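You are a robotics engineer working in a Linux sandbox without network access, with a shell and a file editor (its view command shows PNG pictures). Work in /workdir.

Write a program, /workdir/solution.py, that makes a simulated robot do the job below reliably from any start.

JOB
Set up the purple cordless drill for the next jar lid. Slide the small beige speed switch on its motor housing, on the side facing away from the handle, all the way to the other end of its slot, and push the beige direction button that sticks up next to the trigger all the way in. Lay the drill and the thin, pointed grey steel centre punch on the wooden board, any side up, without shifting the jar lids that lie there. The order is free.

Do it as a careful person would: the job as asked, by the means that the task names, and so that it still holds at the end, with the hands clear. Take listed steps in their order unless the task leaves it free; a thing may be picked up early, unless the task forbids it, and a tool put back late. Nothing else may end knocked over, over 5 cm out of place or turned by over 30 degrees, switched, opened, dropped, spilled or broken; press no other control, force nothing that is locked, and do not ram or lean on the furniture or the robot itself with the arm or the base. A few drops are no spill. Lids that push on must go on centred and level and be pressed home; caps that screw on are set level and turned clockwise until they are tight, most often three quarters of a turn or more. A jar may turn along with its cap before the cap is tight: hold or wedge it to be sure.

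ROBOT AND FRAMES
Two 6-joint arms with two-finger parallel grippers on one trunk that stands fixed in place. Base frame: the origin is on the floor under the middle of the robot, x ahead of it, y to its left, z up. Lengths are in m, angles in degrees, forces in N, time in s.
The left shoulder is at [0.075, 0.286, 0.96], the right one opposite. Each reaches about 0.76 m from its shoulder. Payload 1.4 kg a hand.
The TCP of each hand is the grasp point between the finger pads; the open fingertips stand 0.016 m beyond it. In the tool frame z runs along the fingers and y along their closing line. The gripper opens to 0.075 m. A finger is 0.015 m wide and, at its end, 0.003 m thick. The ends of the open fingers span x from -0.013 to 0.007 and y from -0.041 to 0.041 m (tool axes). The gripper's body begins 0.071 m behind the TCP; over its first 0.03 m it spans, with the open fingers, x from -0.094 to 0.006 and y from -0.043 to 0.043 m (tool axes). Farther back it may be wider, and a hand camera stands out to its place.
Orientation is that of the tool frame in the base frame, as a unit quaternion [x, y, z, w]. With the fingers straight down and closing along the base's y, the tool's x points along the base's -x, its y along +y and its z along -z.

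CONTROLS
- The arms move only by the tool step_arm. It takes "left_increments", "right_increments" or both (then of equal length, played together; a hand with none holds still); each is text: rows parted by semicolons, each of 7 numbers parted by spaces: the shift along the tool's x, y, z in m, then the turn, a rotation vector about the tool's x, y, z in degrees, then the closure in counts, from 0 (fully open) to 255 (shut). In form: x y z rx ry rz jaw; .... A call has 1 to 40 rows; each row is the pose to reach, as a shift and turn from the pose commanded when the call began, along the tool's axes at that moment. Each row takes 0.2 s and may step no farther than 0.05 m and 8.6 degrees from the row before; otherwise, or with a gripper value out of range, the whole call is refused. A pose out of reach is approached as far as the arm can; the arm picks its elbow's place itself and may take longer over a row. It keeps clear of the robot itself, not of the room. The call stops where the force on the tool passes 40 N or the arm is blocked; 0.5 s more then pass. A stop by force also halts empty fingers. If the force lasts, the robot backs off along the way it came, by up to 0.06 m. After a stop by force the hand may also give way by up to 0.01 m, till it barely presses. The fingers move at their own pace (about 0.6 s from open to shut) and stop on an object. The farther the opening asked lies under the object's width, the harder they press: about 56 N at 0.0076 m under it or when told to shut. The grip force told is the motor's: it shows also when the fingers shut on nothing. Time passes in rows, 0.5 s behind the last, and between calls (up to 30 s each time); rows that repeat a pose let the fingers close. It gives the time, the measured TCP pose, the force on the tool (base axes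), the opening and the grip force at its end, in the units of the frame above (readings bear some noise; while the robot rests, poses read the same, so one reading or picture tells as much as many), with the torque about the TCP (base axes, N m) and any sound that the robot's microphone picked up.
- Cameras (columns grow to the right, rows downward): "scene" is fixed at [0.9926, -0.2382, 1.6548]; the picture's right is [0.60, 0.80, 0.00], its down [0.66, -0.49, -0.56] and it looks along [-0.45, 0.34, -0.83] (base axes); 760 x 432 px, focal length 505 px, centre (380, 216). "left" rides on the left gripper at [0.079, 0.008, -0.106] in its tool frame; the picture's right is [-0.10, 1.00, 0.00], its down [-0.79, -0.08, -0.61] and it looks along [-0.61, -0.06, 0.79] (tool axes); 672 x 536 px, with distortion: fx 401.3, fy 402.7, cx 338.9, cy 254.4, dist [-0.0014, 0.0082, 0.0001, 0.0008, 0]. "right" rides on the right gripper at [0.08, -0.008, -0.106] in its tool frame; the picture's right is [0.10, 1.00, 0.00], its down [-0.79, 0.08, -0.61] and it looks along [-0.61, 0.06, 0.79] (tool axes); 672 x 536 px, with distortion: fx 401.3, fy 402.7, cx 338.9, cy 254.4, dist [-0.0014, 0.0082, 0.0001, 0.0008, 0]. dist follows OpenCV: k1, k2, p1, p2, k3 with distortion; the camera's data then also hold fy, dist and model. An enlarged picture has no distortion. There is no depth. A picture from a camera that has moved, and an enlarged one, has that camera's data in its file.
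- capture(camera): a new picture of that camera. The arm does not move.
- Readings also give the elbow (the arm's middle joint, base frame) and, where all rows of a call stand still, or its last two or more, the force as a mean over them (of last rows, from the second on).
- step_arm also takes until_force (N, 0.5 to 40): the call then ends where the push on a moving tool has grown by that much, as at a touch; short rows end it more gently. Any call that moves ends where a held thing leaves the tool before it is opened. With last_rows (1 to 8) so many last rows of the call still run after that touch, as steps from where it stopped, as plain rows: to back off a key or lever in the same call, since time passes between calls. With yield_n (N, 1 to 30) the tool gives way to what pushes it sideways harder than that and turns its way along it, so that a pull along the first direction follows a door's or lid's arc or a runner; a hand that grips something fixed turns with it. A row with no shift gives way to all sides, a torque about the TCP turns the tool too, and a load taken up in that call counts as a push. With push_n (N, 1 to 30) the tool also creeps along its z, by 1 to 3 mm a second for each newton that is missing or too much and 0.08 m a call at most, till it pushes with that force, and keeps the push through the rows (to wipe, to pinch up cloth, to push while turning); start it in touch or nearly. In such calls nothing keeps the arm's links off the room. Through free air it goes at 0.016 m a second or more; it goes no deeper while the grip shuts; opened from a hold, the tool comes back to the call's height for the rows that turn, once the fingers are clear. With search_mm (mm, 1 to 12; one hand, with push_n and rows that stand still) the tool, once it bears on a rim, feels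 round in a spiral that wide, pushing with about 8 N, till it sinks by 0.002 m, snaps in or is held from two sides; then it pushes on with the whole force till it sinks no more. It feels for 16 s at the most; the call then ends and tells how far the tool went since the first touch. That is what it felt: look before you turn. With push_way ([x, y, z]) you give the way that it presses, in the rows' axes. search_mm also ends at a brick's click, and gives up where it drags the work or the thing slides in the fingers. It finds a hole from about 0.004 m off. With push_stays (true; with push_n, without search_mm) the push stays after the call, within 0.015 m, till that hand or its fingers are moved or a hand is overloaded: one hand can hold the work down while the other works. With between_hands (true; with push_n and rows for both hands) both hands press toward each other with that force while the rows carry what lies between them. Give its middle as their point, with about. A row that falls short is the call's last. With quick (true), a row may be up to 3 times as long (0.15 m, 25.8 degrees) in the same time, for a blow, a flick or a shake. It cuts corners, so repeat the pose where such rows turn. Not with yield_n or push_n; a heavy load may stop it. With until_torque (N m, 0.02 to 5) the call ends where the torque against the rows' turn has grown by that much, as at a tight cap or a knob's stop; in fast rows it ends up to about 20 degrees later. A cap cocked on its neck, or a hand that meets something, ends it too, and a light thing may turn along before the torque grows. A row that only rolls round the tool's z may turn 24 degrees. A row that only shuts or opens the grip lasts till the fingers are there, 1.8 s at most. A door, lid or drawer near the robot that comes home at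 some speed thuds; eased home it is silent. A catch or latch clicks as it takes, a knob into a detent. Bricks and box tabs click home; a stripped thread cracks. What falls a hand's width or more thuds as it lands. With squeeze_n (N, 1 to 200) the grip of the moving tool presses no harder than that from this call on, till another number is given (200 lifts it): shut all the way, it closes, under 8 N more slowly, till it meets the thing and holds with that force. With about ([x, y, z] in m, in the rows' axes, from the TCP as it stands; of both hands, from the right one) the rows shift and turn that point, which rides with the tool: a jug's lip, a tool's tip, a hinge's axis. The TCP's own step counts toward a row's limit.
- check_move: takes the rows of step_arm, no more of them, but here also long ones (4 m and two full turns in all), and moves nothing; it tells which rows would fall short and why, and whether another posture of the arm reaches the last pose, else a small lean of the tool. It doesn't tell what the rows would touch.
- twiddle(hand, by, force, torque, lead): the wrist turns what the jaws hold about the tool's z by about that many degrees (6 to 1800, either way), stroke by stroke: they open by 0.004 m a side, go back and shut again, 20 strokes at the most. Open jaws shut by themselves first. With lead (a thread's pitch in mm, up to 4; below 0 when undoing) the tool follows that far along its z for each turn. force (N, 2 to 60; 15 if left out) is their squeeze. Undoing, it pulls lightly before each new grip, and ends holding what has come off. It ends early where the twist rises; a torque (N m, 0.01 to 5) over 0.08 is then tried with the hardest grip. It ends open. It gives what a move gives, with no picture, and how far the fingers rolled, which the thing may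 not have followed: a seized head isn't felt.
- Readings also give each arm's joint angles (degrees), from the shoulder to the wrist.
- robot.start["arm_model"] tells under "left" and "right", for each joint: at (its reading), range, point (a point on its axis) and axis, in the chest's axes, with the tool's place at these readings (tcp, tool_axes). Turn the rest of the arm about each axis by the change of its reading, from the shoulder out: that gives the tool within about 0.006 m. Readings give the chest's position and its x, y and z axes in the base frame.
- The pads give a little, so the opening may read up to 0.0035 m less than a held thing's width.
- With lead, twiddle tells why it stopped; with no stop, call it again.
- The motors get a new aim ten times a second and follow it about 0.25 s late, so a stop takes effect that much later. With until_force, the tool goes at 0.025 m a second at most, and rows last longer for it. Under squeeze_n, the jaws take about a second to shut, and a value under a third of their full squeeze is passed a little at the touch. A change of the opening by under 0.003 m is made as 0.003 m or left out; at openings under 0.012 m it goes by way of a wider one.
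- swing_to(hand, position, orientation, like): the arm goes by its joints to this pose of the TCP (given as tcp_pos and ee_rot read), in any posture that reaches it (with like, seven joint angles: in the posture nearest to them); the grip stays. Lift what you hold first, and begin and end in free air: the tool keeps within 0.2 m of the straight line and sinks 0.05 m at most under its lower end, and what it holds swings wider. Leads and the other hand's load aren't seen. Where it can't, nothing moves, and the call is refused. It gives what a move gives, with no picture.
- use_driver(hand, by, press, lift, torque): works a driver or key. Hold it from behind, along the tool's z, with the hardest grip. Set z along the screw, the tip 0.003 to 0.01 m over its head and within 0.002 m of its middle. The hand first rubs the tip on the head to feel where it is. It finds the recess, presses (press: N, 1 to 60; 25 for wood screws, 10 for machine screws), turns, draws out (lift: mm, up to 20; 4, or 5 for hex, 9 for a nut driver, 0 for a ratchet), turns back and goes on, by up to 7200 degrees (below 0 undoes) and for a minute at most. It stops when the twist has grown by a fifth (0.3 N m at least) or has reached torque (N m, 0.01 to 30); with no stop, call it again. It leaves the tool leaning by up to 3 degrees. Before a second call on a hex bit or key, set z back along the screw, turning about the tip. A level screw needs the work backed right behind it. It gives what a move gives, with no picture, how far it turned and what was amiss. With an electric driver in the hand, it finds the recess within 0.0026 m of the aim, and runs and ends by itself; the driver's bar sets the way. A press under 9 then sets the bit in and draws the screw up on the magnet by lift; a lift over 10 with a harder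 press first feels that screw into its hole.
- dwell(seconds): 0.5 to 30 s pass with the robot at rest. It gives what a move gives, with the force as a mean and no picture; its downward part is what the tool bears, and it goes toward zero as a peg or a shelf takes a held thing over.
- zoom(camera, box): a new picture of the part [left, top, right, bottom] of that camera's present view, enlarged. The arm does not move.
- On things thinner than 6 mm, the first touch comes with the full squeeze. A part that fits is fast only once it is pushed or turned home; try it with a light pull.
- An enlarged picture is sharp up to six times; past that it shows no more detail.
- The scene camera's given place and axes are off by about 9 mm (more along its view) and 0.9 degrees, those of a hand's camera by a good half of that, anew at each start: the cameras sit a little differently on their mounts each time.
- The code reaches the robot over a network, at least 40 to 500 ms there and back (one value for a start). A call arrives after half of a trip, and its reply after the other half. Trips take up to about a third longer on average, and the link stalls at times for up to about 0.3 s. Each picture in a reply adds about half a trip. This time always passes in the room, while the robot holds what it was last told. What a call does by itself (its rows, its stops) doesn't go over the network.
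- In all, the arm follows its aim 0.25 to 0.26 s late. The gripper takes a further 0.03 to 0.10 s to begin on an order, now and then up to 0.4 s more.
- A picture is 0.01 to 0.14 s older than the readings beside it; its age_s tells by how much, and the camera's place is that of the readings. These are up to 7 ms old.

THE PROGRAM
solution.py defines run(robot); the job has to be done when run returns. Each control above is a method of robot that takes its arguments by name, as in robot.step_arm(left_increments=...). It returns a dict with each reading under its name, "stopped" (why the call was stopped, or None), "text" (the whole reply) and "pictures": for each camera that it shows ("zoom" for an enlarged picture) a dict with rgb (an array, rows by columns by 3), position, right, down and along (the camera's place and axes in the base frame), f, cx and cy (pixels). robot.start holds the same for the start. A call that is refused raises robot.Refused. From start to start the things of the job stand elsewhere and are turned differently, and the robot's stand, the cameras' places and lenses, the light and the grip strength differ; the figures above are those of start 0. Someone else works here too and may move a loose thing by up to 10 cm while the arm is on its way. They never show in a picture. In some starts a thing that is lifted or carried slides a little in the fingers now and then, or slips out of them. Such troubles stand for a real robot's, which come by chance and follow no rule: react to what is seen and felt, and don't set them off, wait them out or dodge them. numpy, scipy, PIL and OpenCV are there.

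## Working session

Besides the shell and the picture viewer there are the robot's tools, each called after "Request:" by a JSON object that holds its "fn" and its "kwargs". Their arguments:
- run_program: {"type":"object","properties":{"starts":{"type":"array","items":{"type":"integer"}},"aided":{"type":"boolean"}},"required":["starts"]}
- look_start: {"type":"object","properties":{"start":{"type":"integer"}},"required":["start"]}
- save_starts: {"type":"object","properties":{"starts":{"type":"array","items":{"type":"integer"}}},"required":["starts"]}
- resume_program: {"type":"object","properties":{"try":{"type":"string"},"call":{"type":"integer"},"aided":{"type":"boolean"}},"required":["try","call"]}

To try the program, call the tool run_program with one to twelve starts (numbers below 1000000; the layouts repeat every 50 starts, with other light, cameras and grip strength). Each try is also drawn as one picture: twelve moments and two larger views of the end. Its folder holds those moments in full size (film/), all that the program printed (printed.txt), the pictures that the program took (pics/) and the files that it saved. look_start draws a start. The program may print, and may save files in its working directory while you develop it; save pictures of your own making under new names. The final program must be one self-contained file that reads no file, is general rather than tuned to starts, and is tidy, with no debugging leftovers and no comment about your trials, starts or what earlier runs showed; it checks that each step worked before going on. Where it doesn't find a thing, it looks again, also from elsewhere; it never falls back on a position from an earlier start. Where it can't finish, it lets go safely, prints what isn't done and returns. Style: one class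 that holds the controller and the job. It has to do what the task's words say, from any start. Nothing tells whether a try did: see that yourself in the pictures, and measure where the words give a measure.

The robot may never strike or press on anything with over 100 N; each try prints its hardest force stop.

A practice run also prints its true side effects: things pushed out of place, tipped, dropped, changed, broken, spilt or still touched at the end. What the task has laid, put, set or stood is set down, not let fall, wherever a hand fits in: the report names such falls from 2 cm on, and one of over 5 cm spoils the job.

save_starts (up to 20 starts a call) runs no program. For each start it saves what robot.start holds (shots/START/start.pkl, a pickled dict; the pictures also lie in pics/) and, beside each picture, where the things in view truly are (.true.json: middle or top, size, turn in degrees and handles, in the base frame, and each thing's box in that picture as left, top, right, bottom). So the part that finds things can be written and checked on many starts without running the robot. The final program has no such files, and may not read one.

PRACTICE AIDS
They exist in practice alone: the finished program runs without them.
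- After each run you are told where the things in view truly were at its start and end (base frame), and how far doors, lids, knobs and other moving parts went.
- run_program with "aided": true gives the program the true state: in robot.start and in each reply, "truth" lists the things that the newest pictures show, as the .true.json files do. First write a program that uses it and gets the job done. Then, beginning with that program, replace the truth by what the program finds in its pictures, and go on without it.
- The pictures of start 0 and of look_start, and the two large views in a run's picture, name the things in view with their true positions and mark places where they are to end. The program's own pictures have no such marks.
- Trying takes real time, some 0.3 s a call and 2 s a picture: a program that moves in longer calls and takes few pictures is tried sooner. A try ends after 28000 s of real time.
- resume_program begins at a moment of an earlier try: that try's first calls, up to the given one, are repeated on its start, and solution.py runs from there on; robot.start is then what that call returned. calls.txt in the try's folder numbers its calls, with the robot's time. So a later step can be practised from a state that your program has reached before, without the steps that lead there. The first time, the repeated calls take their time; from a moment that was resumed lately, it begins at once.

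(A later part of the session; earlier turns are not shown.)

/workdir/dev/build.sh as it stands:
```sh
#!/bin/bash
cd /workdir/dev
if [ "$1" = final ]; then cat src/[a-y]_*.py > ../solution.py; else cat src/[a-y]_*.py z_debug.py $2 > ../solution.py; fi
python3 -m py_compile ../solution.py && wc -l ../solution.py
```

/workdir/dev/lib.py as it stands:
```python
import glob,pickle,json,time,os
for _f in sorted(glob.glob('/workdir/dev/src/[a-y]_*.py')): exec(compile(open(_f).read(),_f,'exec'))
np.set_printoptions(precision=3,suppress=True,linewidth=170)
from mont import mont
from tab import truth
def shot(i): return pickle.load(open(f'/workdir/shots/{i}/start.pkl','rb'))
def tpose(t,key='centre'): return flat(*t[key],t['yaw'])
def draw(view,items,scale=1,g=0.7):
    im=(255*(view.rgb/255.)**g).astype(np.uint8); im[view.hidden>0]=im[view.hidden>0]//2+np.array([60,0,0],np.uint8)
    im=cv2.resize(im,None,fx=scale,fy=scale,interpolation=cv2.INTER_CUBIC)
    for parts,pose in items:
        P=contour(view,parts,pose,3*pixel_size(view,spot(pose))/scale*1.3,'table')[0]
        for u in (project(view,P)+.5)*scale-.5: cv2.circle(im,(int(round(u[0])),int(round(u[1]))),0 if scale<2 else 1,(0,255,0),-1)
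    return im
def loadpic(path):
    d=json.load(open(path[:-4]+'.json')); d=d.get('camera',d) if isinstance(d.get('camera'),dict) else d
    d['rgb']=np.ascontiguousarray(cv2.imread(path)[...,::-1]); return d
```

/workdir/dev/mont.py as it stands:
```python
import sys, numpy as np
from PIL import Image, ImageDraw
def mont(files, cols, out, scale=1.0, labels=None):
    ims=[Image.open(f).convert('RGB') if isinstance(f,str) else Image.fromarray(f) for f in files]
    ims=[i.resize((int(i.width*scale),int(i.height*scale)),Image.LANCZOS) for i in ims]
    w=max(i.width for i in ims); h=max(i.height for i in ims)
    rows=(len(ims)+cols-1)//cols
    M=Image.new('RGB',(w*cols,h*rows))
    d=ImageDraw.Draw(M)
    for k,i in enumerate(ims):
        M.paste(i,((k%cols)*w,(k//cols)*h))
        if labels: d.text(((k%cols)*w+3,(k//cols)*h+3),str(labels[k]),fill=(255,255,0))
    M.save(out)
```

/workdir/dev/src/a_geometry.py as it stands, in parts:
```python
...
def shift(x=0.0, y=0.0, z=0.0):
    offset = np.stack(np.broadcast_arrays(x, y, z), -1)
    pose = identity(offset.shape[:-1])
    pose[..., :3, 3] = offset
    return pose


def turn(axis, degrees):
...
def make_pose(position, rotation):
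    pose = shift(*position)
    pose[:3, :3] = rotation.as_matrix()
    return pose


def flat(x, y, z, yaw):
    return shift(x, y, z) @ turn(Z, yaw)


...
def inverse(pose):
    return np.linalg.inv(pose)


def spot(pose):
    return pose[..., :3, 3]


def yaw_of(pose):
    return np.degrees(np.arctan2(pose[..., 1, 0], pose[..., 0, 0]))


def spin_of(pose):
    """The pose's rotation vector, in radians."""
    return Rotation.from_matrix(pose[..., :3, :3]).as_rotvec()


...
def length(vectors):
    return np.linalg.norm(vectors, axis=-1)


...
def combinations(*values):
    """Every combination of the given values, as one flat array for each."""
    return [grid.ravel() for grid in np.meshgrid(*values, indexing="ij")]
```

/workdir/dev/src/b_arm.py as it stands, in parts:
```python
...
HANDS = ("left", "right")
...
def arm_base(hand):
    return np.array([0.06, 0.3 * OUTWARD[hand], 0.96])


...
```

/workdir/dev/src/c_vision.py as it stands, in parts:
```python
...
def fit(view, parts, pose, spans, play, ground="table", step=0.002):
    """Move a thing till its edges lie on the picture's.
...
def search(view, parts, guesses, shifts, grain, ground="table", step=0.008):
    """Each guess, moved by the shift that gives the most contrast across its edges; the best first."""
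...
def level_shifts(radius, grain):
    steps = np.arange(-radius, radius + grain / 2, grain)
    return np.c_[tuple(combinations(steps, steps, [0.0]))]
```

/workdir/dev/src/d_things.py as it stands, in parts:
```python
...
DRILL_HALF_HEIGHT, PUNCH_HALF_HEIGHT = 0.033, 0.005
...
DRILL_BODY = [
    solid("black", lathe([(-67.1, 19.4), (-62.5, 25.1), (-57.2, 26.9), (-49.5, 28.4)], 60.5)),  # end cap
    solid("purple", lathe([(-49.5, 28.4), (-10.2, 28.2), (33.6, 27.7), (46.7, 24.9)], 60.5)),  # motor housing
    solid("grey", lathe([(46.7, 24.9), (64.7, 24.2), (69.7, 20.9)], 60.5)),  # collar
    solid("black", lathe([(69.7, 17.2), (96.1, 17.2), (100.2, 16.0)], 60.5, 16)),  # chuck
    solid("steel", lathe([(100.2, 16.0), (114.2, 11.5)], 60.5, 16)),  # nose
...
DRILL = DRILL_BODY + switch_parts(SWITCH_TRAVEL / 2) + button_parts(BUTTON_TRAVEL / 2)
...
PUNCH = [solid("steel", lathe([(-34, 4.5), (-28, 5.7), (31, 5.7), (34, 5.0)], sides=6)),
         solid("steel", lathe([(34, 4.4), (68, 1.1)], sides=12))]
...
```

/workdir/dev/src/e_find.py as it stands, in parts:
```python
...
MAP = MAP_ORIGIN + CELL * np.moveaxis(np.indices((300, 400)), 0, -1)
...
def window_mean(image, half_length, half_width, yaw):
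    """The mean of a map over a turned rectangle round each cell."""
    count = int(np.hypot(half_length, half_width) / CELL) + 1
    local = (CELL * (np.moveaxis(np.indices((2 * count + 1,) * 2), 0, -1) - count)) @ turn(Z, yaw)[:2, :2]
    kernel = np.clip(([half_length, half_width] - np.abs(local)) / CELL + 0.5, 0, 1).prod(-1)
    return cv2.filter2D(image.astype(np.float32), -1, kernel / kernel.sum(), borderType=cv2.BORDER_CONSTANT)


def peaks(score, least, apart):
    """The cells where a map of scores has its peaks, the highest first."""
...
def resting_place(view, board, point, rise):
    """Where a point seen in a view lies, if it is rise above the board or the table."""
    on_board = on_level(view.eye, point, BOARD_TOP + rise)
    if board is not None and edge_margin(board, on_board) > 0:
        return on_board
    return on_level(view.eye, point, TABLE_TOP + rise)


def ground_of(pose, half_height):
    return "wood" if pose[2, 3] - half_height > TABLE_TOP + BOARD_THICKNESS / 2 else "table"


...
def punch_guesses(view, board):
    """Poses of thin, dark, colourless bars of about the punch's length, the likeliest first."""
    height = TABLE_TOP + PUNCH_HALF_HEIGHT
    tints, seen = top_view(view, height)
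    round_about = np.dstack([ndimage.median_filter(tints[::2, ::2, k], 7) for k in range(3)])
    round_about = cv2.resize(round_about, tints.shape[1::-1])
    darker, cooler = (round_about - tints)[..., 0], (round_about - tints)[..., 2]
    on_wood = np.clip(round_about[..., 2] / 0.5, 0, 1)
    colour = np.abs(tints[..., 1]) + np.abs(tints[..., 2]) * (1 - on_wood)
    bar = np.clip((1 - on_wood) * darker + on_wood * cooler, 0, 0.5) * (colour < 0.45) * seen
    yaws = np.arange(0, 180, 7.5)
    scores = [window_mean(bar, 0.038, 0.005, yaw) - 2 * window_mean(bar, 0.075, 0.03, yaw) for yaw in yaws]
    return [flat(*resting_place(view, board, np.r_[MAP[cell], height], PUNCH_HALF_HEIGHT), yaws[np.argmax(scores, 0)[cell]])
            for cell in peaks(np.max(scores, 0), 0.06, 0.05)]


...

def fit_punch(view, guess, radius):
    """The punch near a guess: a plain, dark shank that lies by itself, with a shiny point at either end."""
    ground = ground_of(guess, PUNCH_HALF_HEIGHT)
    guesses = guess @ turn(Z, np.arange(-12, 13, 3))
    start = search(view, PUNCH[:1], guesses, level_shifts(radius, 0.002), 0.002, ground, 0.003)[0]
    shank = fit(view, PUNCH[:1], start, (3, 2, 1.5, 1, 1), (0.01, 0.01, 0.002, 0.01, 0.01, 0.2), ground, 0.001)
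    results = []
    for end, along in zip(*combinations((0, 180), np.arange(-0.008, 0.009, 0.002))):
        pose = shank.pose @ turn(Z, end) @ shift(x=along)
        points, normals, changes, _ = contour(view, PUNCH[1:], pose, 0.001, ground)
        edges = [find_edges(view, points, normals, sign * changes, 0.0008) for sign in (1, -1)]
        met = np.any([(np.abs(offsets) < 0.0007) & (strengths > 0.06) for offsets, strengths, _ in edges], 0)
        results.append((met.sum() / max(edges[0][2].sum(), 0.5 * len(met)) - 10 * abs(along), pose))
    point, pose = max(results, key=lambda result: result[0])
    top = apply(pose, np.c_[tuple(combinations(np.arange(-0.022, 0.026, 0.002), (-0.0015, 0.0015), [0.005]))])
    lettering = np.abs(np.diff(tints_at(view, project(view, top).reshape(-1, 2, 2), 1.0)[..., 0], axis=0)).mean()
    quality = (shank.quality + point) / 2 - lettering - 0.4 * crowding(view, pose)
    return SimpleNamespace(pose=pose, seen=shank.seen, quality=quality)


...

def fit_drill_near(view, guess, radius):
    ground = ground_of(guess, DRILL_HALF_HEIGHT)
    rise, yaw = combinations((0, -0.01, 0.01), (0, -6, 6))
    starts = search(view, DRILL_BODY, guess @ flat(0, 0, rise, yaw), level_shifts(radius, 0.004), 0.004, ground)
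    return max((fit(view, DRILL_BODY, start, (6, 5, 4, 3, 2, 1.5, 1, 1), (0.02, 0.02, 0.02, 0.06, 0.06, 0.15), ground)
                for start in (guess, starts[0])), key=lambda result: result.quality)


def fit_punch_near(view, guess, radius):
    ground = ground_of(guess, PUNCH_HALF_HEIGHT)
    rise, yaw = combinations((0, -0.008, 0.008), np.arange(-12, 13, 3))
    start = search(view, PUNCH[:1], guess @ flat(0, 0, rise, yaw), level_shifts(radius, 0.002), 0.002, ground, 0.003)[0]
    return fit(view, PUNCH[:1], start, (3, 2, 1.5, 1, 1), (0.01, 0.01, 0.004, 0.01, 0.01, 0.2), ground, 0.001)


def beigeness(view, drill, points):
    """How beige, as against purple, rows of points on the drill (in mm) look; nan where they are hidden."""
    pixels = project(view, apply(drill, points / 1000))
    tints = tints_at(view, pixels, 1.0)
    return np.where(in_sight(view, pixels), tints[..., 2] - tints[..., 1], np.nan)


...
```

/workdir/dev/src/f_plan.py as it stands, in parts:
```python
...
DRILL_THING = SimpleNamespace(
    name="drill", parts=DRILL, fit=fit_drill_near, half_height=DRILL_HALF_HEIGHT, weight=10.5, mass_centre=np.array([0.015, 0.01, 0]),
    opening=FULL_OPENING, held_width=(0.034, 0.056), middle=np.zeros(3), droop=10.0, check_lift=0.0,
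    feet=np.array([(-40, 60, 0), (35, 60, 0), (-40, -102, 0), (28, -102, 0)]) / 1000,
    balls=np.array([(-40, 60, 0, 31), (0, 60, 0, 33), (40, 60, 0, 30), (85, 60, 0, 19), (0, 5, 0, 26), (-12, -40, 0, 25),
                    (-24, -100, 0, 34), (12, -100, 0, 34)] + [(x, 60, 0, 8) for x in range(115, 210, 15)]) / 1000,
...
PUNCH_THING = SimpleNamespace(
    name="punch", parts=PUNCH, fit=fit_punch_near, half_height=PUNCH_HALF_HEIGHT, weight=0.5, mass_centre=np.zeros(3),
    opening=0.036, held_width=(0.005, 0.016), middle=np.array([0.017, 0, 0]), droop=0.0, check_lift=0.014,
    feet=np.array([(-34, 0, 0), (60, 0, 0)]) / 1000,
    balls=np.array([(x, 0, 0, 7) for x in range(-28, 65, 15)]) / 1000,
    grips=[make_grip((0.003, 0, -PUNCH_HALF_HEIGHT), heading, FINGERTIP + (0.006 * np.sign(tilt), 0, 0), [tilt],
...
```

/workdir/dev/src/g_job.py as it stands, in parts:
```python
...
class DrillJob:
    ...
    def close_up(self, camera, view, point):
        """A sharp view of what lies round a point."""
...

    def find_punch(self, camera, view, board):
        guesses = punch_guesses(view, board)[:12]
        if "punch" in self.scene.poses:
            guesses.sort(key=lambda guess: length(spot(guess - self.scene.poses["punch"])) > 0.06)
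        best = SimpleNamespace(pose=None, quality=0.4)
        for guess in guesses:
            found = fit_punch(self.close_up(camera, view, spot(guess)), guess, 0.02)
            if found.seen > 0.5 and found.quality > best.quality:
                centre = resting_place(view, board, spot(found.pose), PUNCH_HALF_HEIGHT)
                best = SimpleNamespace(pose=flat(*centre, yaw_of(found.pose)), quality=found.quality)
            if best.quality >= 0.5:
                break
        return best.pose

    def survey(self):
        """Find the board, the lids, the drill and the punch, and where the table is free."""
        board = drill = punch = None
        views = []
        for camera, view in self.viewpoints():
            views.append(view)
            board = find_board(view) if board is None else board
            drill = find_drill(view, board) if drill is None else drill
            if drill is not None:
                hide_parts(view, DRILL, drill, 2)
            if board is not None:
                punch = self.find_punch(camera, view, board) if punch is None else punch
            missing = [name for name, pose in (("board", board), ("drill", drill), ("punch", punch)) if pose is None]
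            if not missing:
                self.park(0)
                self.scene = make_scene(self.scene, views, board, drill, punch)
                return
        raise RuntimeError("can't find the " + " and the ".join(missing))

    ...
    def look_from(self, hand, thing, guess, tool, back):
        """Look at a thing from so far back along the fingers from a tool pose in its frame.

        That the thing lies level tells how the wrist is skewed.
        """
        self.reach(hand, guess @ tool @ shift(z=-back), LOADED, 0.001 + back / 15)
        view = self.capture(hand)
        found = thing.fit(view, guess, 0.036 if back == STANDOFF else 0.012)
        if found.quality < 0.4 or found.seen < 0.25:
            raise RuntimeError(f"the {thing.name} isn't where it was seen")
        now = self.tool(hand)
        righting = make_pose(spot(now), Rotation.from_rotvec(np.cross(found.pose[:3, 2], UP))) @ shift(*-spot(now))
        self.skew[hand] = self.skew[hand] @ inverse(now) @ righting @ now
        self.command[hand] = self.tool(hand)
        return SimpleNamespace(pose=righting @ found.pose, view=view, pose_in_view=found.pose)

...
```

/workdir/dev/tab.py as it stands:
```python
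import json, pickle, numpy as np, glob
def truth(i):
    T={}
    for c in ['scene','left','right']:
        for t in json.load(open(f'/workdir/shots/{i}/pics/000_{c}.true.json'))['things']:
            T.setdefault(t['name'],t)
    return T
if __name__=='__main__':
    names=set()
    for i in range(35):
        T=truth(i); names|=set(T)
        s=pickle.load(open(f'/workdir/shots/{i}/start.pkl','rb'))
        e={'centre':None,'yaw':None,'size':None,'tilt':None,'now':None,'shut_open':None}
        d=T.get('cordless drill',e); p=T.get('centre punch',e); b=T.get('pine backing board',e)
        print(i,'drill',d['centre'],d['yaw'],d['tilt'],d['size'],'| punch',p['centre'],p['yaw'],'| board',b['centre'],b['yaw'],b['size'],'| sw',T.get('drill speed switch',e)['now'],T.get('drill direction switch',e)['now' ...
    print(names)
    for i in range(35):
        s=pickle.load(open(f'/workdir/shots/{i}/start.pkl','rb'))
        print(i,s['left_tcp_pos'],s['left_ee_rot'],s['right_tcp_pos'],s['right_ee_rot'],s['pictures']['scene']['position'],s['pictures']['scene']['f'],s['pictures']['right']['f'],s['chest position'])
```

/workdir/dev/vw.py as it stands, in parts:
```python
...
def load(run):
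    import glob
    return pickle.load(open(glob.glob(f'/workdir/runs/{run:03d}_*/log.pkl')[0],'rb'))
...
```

View /workdir/view/p3.png

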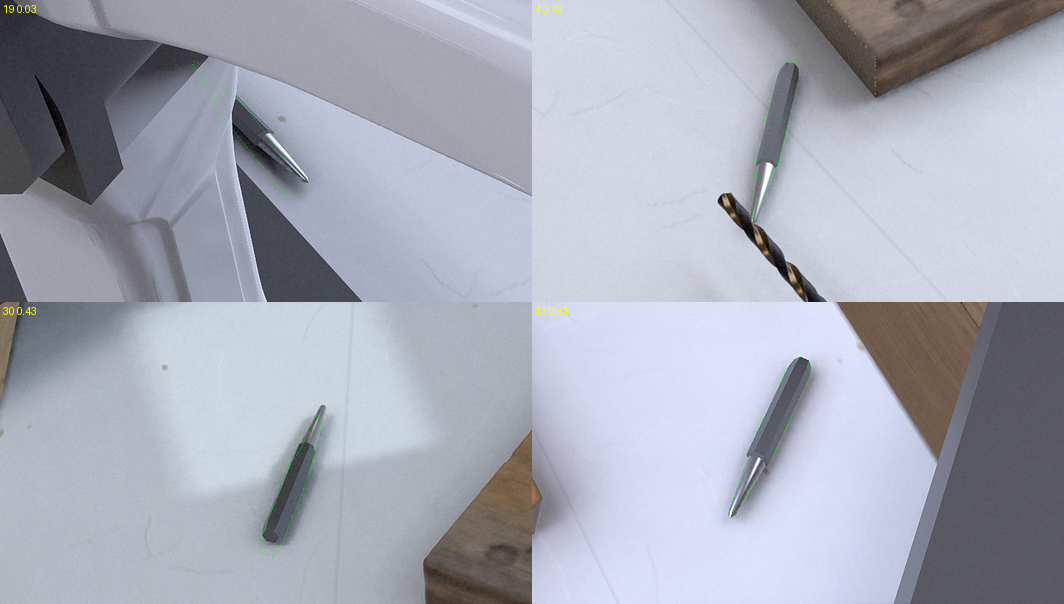

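```bash
cd /workdir/dev; python3 - <<'E'
p='src/g_job.py'; s=open(p).read()
a=s.index('    def find_punch'); b=s.index('    def survey')
s=s[:a]+'''    def find_punch(self, camera, view, board):
        """The bar that looks most like the punch; one that lies where the punch should be needs less proof."""
        def credit(guess):
            return 0.12 * ("punch" in self.scene.poses and length(spot(guess - self.scene.poses["punch"])) < 0.04)

        best, best_quality = None, 0.26
        for guess in sorted(punch_guesses(view, board), key=credit, reverse=True)[:12]:
            found = fit_punch(self.close_up(camera, view, spot(guess)), guess, 0.02)
            if found.seen > 0.5 and found.quality + credit(guess) > best_quality:
                centre = resting_place(view, board, spot(found.pose), PUNCH_HALF_HEIGHT)
                best, best_quality = flat(*centre, yaw_of(found.pose)), found.quality + credit(guess)
            if best_quality > 0.38:
                break
        return best

'''+s[b:]
open(p,'w').write(s)
p='src/e_find.py'; s=open(p).read()
s=s.replace('''    scores = [window_mean(bar, 0.038, 0.005, yaw) - 2 * window_mean(bar, 0.075, 0.03, yaw) for yaw in yaws]
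''','''    scores = [window_mean(bar, 0.038, 0.005, yaw) - 2 * window_mean(bar, 0.075, 0.03, yaw) for yaw in yaws]
    reachable = np.any([length(MAP - arm_base(hand)[:2]) < 0.72 for hand in HANDS], 0) & (MAP[..., 0] > 0.1)
''').replace('''            for cell in peaks(np.max(scores, 0), 0.06, 0.05)]''','''            for cell in peaks(np.max(scores, 0) * reachable, 0.06, 0.05)]''').replace('''colourless bars of about the punch's length, the likeliest first''','''colourless bars of about the punch's length within reach, the likeliest first''')
open(p,'w').write(s)
E
cat > t27.py <<'E'
from t14 import *
run=sys.argv[1]; D=pickle.load(open(f'/workdir/runs/{run}/data.pkl','rb')); rng=np.random.default_rng(0)
for n,name,v,guess,pose in D:
    f=glob.glob(f'/workdir/runs/{run}/pics/{n+1:03d}_*.png')
    if not f: print('nopic',n); continue
    v=SimpleNamespace(**v); v.rgb=loadpic(f[0])['rgb']; th=DRILL_THING if name=='drill' else PUNCH_THING
    dist=length(v.eye-spot(pose)); r=th.fit(v,guess,0.036); out=[]
    for k in range(4):
        a=rng.uniform(0,6.3); d=rng.uniform(0.03,0.1); g=shift(d*np.cos(a),d*np.sin(a))@pose@turn(Z,rng.uniform(-25,25)*(k%2)); q=th.fit(v,g,0.036)
        out.append(f'{1000*d:.0f}:{1000*length(spot(q.pose-pose)):.0f} q{q.quality:.2f}')
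    print(n,name,f'{dist:.2f} q{r.quality:.2f} s{r.seen:.2f}',out,flush=True)
E
python3 t27.py 018_start21
```

```text
nopic 12
14 punch 0.17 q0.52 s1.00 ['49:10 q0.18', '87:114 q0.15', '81:105 q0.37', '87:66 q0.10']
58 drill 0.21 q0.10 s0.35 ['32:64 q0.11', '90:110 q0.06', '60:63 q0.10', '77:99 q0.07']
76 drill 0.21 q0.06 s0.71 ['57:57 q0.05', '78:53 q0.07', '57:24 q0.03', '67:50 q0.05']
94 drill 0.21 q0.09 s0.81 ['92:56 q0.15', '70:54 q0.17', '54:41 q0.09', '46:12 q0.10']
nopic 112
130 drill 0.21 q0.37 s0.68 ['88:49 q0.12', '91:65 q0.11', '41:3 q0.38', '46:29 q0.09']
nopic 148
nopic 151
nopic 184
nopic 186
nopic 214
nopic 216
nopic 218
227 drill 0.20 q0.05 s0.65 ['44:66 q0.04', '51:54 q0.05', '96:102 q0.10', '74:33 q0.07']
nopic 247
nopic 252
288 drill 0.25 q0.06 s0.78 ['97:66 q0.05', '73:75 q0.06', '62:79 q0.12', '67:69 q0.06']
291 drill 0.19 q0.08 s0.67 ['81:85 q0.09', '38:37 q0.14', '98:97 q0.07', '99:98 q0.12']
nopic 298
301 drill 0.27 q0.12 s0.60 ['98:44 q0.12', '64:66 q0.14', '95:80 q0.13', '61:85 q0.11']
304 drill 0.25 q0.10 s0.63 ['81:51 q0.07', '80:55 q0.09', '66:69 q0.10', '89:51 q0.08']
nopic 313
nopic 339
nopic 342
```

```bash
cd /workdir/dev; ls ../runs/018_start21/pics | grep -v zoom | grep png | tr '\n' ' '; echo; grep -E "capture (left|right)" ../runs/018_start21/detail.txt | awk '{print $2}' | tr '\n' ' '; head -12 ../runs/018_start21/calls.txt | cut -c1-150
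```

```text
000_left.png 000_right.png 000_scene.png 004_scene.png 005_scene.png 010_left.png 015_left.png 017_left.png 034_scene.png 050_scene.png 066_right.png 070_right.png 074_scene.png 091_right.png 095_scene.png 111_right.png 115_scene.png 131_right.png 135_scene.png 151_right.png 154_scene.png 170_right.png 173_right.png 181_scene.png 192_scene.png 209_left.png 211_left.png 224_scene.png 241_right.png 243_right.png 245_right.png 254_right.png 259_scene.png 275_left.png 281_left.png 285_scene.png 300_scene.png 318_left.png 321_left.png 329_right.png 332_right.png 335_right.png 345_right.png 357_scene.png 372_left.png 375_left.png 381_scene.png 389_scene.png 
8 12 14 55 58 76 94 112 130 148 151 184 186 214 216 218 227 247 252 288 291 298 301 304 313 339 342 1 3.9 s step_arm
2 9.4 s step_arm
3 9.5 s capture
4 9.8 s capture
5 12.3 s zoom
6 12.6 s zoom
7 21.9 s step_arm
8 22.0 s capture
9 26.2 s step_arm
10 27.3 s step_arm
11 28.2 s step_arm
12 28.3 s capture
```

```bash
cd /workdir/dev; cat >> lib.py <<'E'
import re
def handpics(run):
    N=[int(l.split()[1]) for l in open(f'/workdir/runs/{run}/detail.txt') if re.search('capture (left|right)',l)]
    F=[f for f in sorted(glob.glob(f'/workdir/runs/{run}/pics/*.png'))[3:] if f.endswith(('left.png','right.png'))]
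    return dict(zip(N,F))
def looks(run):
    H=handpics(run)
    for n,name,v,guess,pose in pickle.load(open(f'/workdir/runs/{run}/data.pkl','rb')):
        v=SimpleNamespace(**v); v.rgb=loadpic(H[n])['rgb']; yield n,name,v,guess,pose
E
cat > t27.py <<'E'
from t14 import *
rng=np.random.default_rng(0)
for n,name,v,guess,pose in looks(sys.argv[1]):
    th=DRILL_THING if name=='drill' else PUNCH_THING
    dist=length(v.eye-spot(pose)); r=th.fit(v,guess,0.036); out=[]
    for k in range(4):
        a=rng.uniform(0,6.3); d=rng.uniform(0.03,0.1); g=shift(d*np.cos(a),d*np.sin(a))@pose@turn(Z,rng.uniform(-25,25)*(k%2)); q=th.fit(v,g,0.036)
        out.append(f'{1000*d:.0f}:{1000*length(spot(q.pose-pose)):.0f} q{q.quality:.2f}')
    print(n,name,f'{dist:.2f} q{r.quality:.2f} s{r.seen:.2f}',*out,sep=' | ',flush=True)
E
python3 t27.py 018_start21
```

```text
12 | punch | 0.24 q0.71 s1.00 | 49:6 q0.76 | 87:56 q0.11 | 81:90 q0.00 | 87:63 q0.12
14 | punch | 0.17 q0.78 s1.00 | 32:1 q0.75 | 90:131 q0.53 | 60:27 q0.30 | 77:127 q0.49
58 | drill | 0.21 q0.37 s0.66 | 57:4 q0.62 | 78:52 q0.14 | 57:9 q0.19 | 67:63 q0.12
76 | drill | 0.21 q0.31 s0.68 | 92:58 q0.14 | 70:27 q0.15 | 54:4 q0.60 | 46:0 q0.34
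94 | drill | 0.21 q0.37 s0.67 | 88:55 q0.10 | 91:55 q0.08 | 41:0 q0.40 | 46:39 q0.10
112 | drill | 0.21 q0.35 s0.68 | 44:0 q0.36 | 51:4 q0.61 | 96:112 q0.07 | 74:55 q0.11
130 | drill | 0.21 q0.37 s0.68 | 97:58 q0.14 | 73:31 q0.11 | 62:39 q0.15 | 67:44 q0.13
148 | drill | 0.21 q0.54 s0.67 | 81:48 q0.17 | 38:11 q0.30 | 98:72 q0.09 | 99:45 q0.15
151 | drill | 0.15 q0.54 s0.50 | 98:105 q0.15 | 64:58 q0.16 | 95:58 q0.23 | 61:73 q0.13
184 | punch | 0.22 q0.55 s1.00 | 81:64 q0.18 | 80:64 q0.17 | 66:39 q0.39 | 89:64 q0.10
186 | punch | 0.16 q0.42 s1.00 | 60:37 q0.48 | 48:13 q0.38 | 46:8 q0.45 | 71:42 q0.35
214 | drill | 0.26 q0.62 s0.67 | 69:30 q0.08 | 87:61 q0.07 | 56:17 q0.25 | 89:55 q0.09
216 | drill | 0.21 q0.60 s0.60 | 94:68 q0.10 | 59:11 q0.17 | 56:17 q0.19 | 49:0 q0.60
218 | drill | 0.18 q0.61 s0.56 | 39:0 q0.61 | 57:15 q0.21 | 98:62 q0.07 | 49:27 q0.11
227 | drill | 0.20 q0.62 s0.60 | 66:0 q0.61 | 52:14 q0.10 | 87:125 q0.09 | 95:91 q0.07
247 | punch | 0.24 q0.43 s1.00 | 47:9 q0.42 | 80:44 q0.25 | 94:101 q0.25 | 44:1 q0.28
252 | punch | 0.17 q0.46 s0.69 | 36:36 q0.37 | 30:9 q0.24 | 71:114 q0.15 | 77:46 q0.45
288 | drill | 0.25 q0.58 s0.72 | 72:44 q0.21 | 65:24 q0.15 | 57:0 q0.57 | 36:0 q0.60
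291 | drill | 0.19 q0.58 s0.54 | 63:20 q0.31 | 94:104 q0.18 | 35:0 q0.58 | 65:46 q0.15
298 | drill | 0.32 q0.62 s0.71 | 52:11 q0.47 | 66:42 q0.21 | 71:23 q0.26 | 64:26 q0.18
301 | drill | 0.27 q0.56 s0.72 | 97:96 q0.30 | 87:57 q0.24 | 94:97 q0.24 | 57:15 q0.25
304 | drill | 0.25 q0.57 s0.72 | 85:88 q0.18 | 91:98 q0.19 | 85:50 q0.26 | 86:105 q0.26
313 | drill | 0.27 q0.60 s0.69 | 59:16 q0.33 | 58:62 q0.20 | 90:55 q0.18 | 87:45 q0.26
339 | drill | 0.25 q0.58 s0.75 | 60:0 q0.58 | 65:101 q0.16 | 63:17 q0.23 | 51:14 q0.25
342 | drill | 0.19 q0.54 s0.55 | 37:0 q0.52 | 63:18 q0.19 | 71:31 q0.25 | 78:76 q0.20
```

```bash
cd /workdir/dev; cat > t28.py <<'E'
from t14 import *
rng=np.random.default_rng(0)
for n,name,v,guess,pose in looks('018_start21'):
    if n not in (58,76,112): continue
    res=[]
    for k in range(10):
        g=shift(*rng.normal(0,.004,3))@pose@make_pose((0,0,0),Rotation.from_rotvec(rng.normal(0,.03,3)))
        r=fit(v,DRILL_BODY,g,(6,5,4,3,2,1.5,1,1),(0.02,0.02,0.02,0.06,0.06,0.15)); res.append(r)
        print(n,f'{r.quality:.2f}',(1000*spot(inverse(pose)@r.pose)).round(1),np.degrees(spin_of(inverse(pose)@r.pose)).round(1)) if k<5 else 0
    b=max(res,key=lambda r:r.quality)
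    if n==58: mont([draw(v,[(DRILL_BODY,pose)],1),draw(v,[(DRILL_BODY,b.pose)],1)],2,'/workdir/view/d1.png',1,['local','best'])
E
python3 t28.py
```

```text
58 0.36 [-0.1 -0.1 -0. ] [-0.  0.  0.]
58 0.38 [-0.1 -0.2 -0.1] [-0.1  0.1  0. ]
58 0.25 [ 1.1  0.3 -7.6] [-3.9  0.6 -0.8]
58 0.37 [-0.  -0.2 -0.1] [-0.  -0.1  0. ]
58 0.37 [-0.1 -0.3 -0.1] [-0.1 -0.   0. ]
76 0.59 [-0.2 -1.5  4. ] [-4.   0.8  0.1]
76 0.59 [-0.2 -1.6  4. ] [-4.   0.8  0.1]
76 0.56 [-0.2 -1.5  4. ] [-4.   0.8  0.1]
76 0.35 [0. 0. 0.] [ 0.  -0.1  0. ]
76 0.35 [ 0.  0. -0.] [0.  0.1 0. ]
112 0.62 [-0.2 -1.6  4. ] [-3.9  0.5  0. ]
112 0.35 [-0.  -0.   0.1] [ 0.  -0.2 -0. ]
112 0.36 [-0.  -0.  -0.1] [ 0.  0. -0.]
112 0.20 [4.7 5.3 3.9] [ 1.3 -0.1  1.1]
112 0.37 [ 0. -0. -0.] [ 0. -0. -0.]
```

View /workdir/view/d1.png

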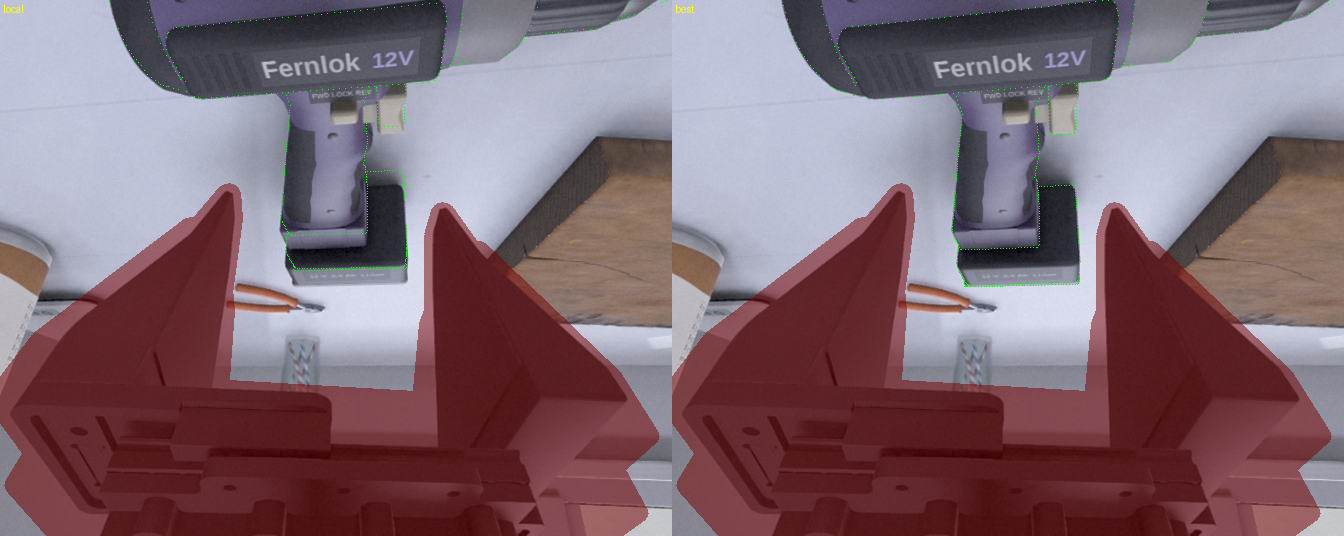

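```bash
cd /workdir/dev; python3 - <<'E'
p='src/e_find.py'; s=open(p).read()
a=s.index('def fit_drill_near'); b=s.index('def beigeness')
s=s[:a]+'''def fit_drill_near(view, guess, radius):
    """The drill near a guess. A fit can stick with one end of the outline met, so a poor one is rocked about each end."""
    ground = ground_of(guess, DRILL_HALF_HEIGHT)

    def best_fit(starts):
        return max((fit(view, DRILL_BODY, start, (6, 5, 4, 3, 2, 1.5, 1, 1), (0.02, 0.02, 0.02, 0.06, 0.06, 0.15), ground)
                    for start in starts), key=lambda result: result.quality)

    rise, yaw = combinations((0, -0.01, 0.01), (0, -6, 6))
    best = best_fit([guess, *search(view, DRILL_BODY, guess @ flat(0, 0, rise, yaw), level_shifts(radius, 0.004), 0.004, ground)[:2]])
    rocking = np.array([end @ turn(axis, angle) @ inverse(end) for end in shift(0, [0.06, -0.1], 0.03)
                        for axis in (X, Y, Z) for angle in (-4, 4)])
    for _ in range(2):
        if best.quality < 0.52:
            best = best_fit([best.pose, *(best.pose @ rocking)])
    return best


'''+s[b:]
s=s.replace("def fit_punch(view, guess, radius):","def fit_punch(view, guess, radius):",1)
open(p,'w').write(s)
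p='src/f_plan.py'; s=open(p).read()
s=s.replace("fit=fit_punch_near","fit=fit_punch")
open(p,'w').write(s)
E
cat > t27.py <<'E'
from t14 import *
rng=np.random.default_rng(0); only=sys.argv[2:] 
for n,name,v,guess,pose in looks(sys.argv[1]):
    if only and name not in only: continue
    th=DRILL_THING if name=='drill' else PUNCH_THING; t0=time.time()
    dist=length(v.eye-spot(pose)); r=th.fit(v,guess,0.036); out=[]; pose=r.pose; dt=time.time()-t0
    for k in range(5):
        if k<3:
            e=shift(*v.eye); g=shift(*rng.normal(0,.007,3))@e@make_pose((0,0,0),Rotation.from_rotvec(rng.normal(0,.04,3)))@inverse(e)@pose
        else:
            a=rng.uniform(0,6.3); d=rng.uniform(0.05,0.1); g=shift(d*np.cos(a),d*np.sin(a))@pose@turn(Z,rng.uniform(-25,25)*(k%2))
        q=th.fit(v,g,0.036)
        out.append(f'{1000*length(spot(g-pose)):.0f}:{1000*length(spot(q.pose-pose)):.0f} q{q.quality:.2f}')
    print(n,name,f'{dist:.2f} q{r.quality:.2f} s{r.seen:.2f} {dt:.1f}s',*out,sep=' | ',flush=True)
E
python3 t27.py 018_start21 drill > /tmp/a.txt & python3 t27.py 018_start21 punch; wait; cat /tmp/a.txt
```

```text
12 | punch | 0.24 q0.47 s1.00 0.2s | 9:5 q0.46 | 15:2 q0.48 | 16:5 q0.48 | 71:50 q-0.15 | 84:131 q0.02
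14 | punch | 0.17 q0.50 s1.00 0.1s | 11:1 q0.50 | 9:2 q0.52 | 14:5 q0.52 | 67:55 q-0.06 | 61:11 q0.28
184 | punch | 0.22 q0.12 s1.00 0.2s | 11:3 q0.11 | 11:12 q0.10 | 17:12 q0.08 | 97:92 q-0.18 | 81:34 q0.02
186 | punch | 0.16 q0.03 s1.00 0.2s | 18:12 q-0.01 | 9:1 q0.01 | 20:12 q-0.05 | 93:129 q-0.24 | 57:29 q-0.06
247 | punch | 0.24 q0.10 s1.00 0.1s | 22:18 q0.08 | 16:3 q0.06 | 17:7 q0.10 | 53:14 q0.20 | 67:34 q-0.17
252 | punch | 0.17 q0.12 s0.67 0.1s | 12:8 q-0.00 | 9:8 q-0.03 | 21:5 q0.09 | 92:48 q-0.34 | 95:107 q-0.26
58 | drill | 0.21 q0.63 s0.67 2.8s | 8:0 q0.53 | 14:0 q0.64 | 16:0 q0.64 | 71:35 q0.17 | 84:0 q0.65
76 | drill | 0.21 q0.58 s0.69 2.7s | 11:0 q0.58 | 10:0 q0.58 | 24:0 q0.48 | 67:0 q0.60 | 61:0 q0.57
94 | drill | 0.21 q0.62 s0.69 2.8s | 12:0 q0.63 | 12:0 q0.54 | 15:0 q0.53 | 97:79 q0.11 | 81:48 q0.18
112 | drill | 0.21 q0.63 s0.69 2.8s | 15:0 q0.52 | 8:0 q0.64 | 26:0 q0.54 | 93:53 q0.11 | 57:0 q0.61
130 | drill | 0.21 q0.61 s0.70 2.7s | 19:0 q0.62 | 12:0 q0.60 | 17:0 q0.60 | 53:0 q0.63 | 67:0 q0.61
148 | drill | 0.21 q0.54 s0.67 0.6s | 11:0 q0.52 | 7:3 q0.58 | 22:3 q0.60 | 92:41 q0.24 | 95:47 q0.20
151 | drill | 0.15 q0.55 s0.49 0.6s | 11:4 q0.55 | 10:0 q0.54 | 20:10 q0.47 | 63:30 q0.24 | 76:51 q0.29
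214 | drill | 0.26 q0.64 s0.67 0.6s | 10:0 q0.63 | 26:0 q0.63 | 11:0 q0.63 | 60:0 q0.63 | 54:0 q0.62
216 | drill | 0.21 q0.60 s0.60 0.7s | 21:0 q0.58 | 11:0 q0.61 | 17:0 q0.59 | 94:99 q0.12 | 88:141 q0.10
218 | drill | 0.18 q0.61 s0.56 0.7s | 18:1 q0.59 | 19:0 q0.61 | 18:0 q0.62 | 59:42 q0.10 | 74:34 q0.13
227 | drill | 0.20 q0.64 s0.60 0.7s | 9:0 q0.62 | 9:0 q0.63 | 14:0 q0.62 | 68:54 q0.16 | 56:0 q0.64
288 | drill | 0.25 q0.58 s0.72 0.6s | 3:0 q0.57 | 25:0 q0.58 | 23:0 q0.61 | 79:77 q0.29 | 54:0 q0.56
291 | drill | 0.19 q0.58 s0.54 0.6s | 3:0 q0.59 | 7:0 q0.56 | 32:23 q0.22 | 79:26 q0.20 | 64:0 q0.60
298 | drill | 0.32 q0.62 s0.71 0.6s | 18:1 q0.62 | 9:1 q0.63 | 10:1 q0.66 | 61:0 q0.63 | 86:125 q0.15
301 | drill | 0.27 q0.56 s0.72 0.6s | 18:4 q0.59 | 20:4 q0.57 | 26:4 q0.58 | 63:34 q0.25 | 79:41 q0.18
304 | drill | 0.25 q0.58 s0.75 0.7s | 16:0 q0.58 | 6:2 q0.61 | 12:0 q0.58 | 73:2 q0.61 | 92:35 q0.35
313 | drill | 0.27 q0.60 s0.69 0.6s | 19:4 q0.58 | 8:1 q0.58 | 12:2 q0.59 | 86:55 q0.23 | 99:90 q0.28
339 | drill | 0.25 q0.60 s0.75 0.6s | 29:0 q0.56 | 17:0 q0.59 | 25:0 q0.55 | 64:36 q0.19 | 85:43 q0.31
342 | drill | 0.19 q0.54 s0.55 0.6s | 23:0 q0.56 | 12:0 q0.52 | 12:0 q0.52 | 52:26 q0.32 | 89:39 q0.25
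```

```bash
cd /workdir/dev; python3 - <<'E'
p='src/f_plan.py'; s=open(p).read()
s=s.replace('name="drill", parts=DRILL, fit=fit_drill_near,','name="drill", parts=DRILL, fit=fit_drill_near, least_quality=0.4,')
s=s.replace('name="punch", parts=PUNCH, fit=fit_punch,','name="punch", parts=PUNCH, fit=fit_punch, least_quality=0.22,')
open(p,'w').write(s)
p='src/g_job.py'; s=open(p).read()
s=s.replace('found.quality < 0.4 or found.seen < 0.25','found.quality < thing.least_quality or found.seen < 0.25')
open(p,'w').write(s)
E
./build.sh
```

```text
1681 ../solution.py
```

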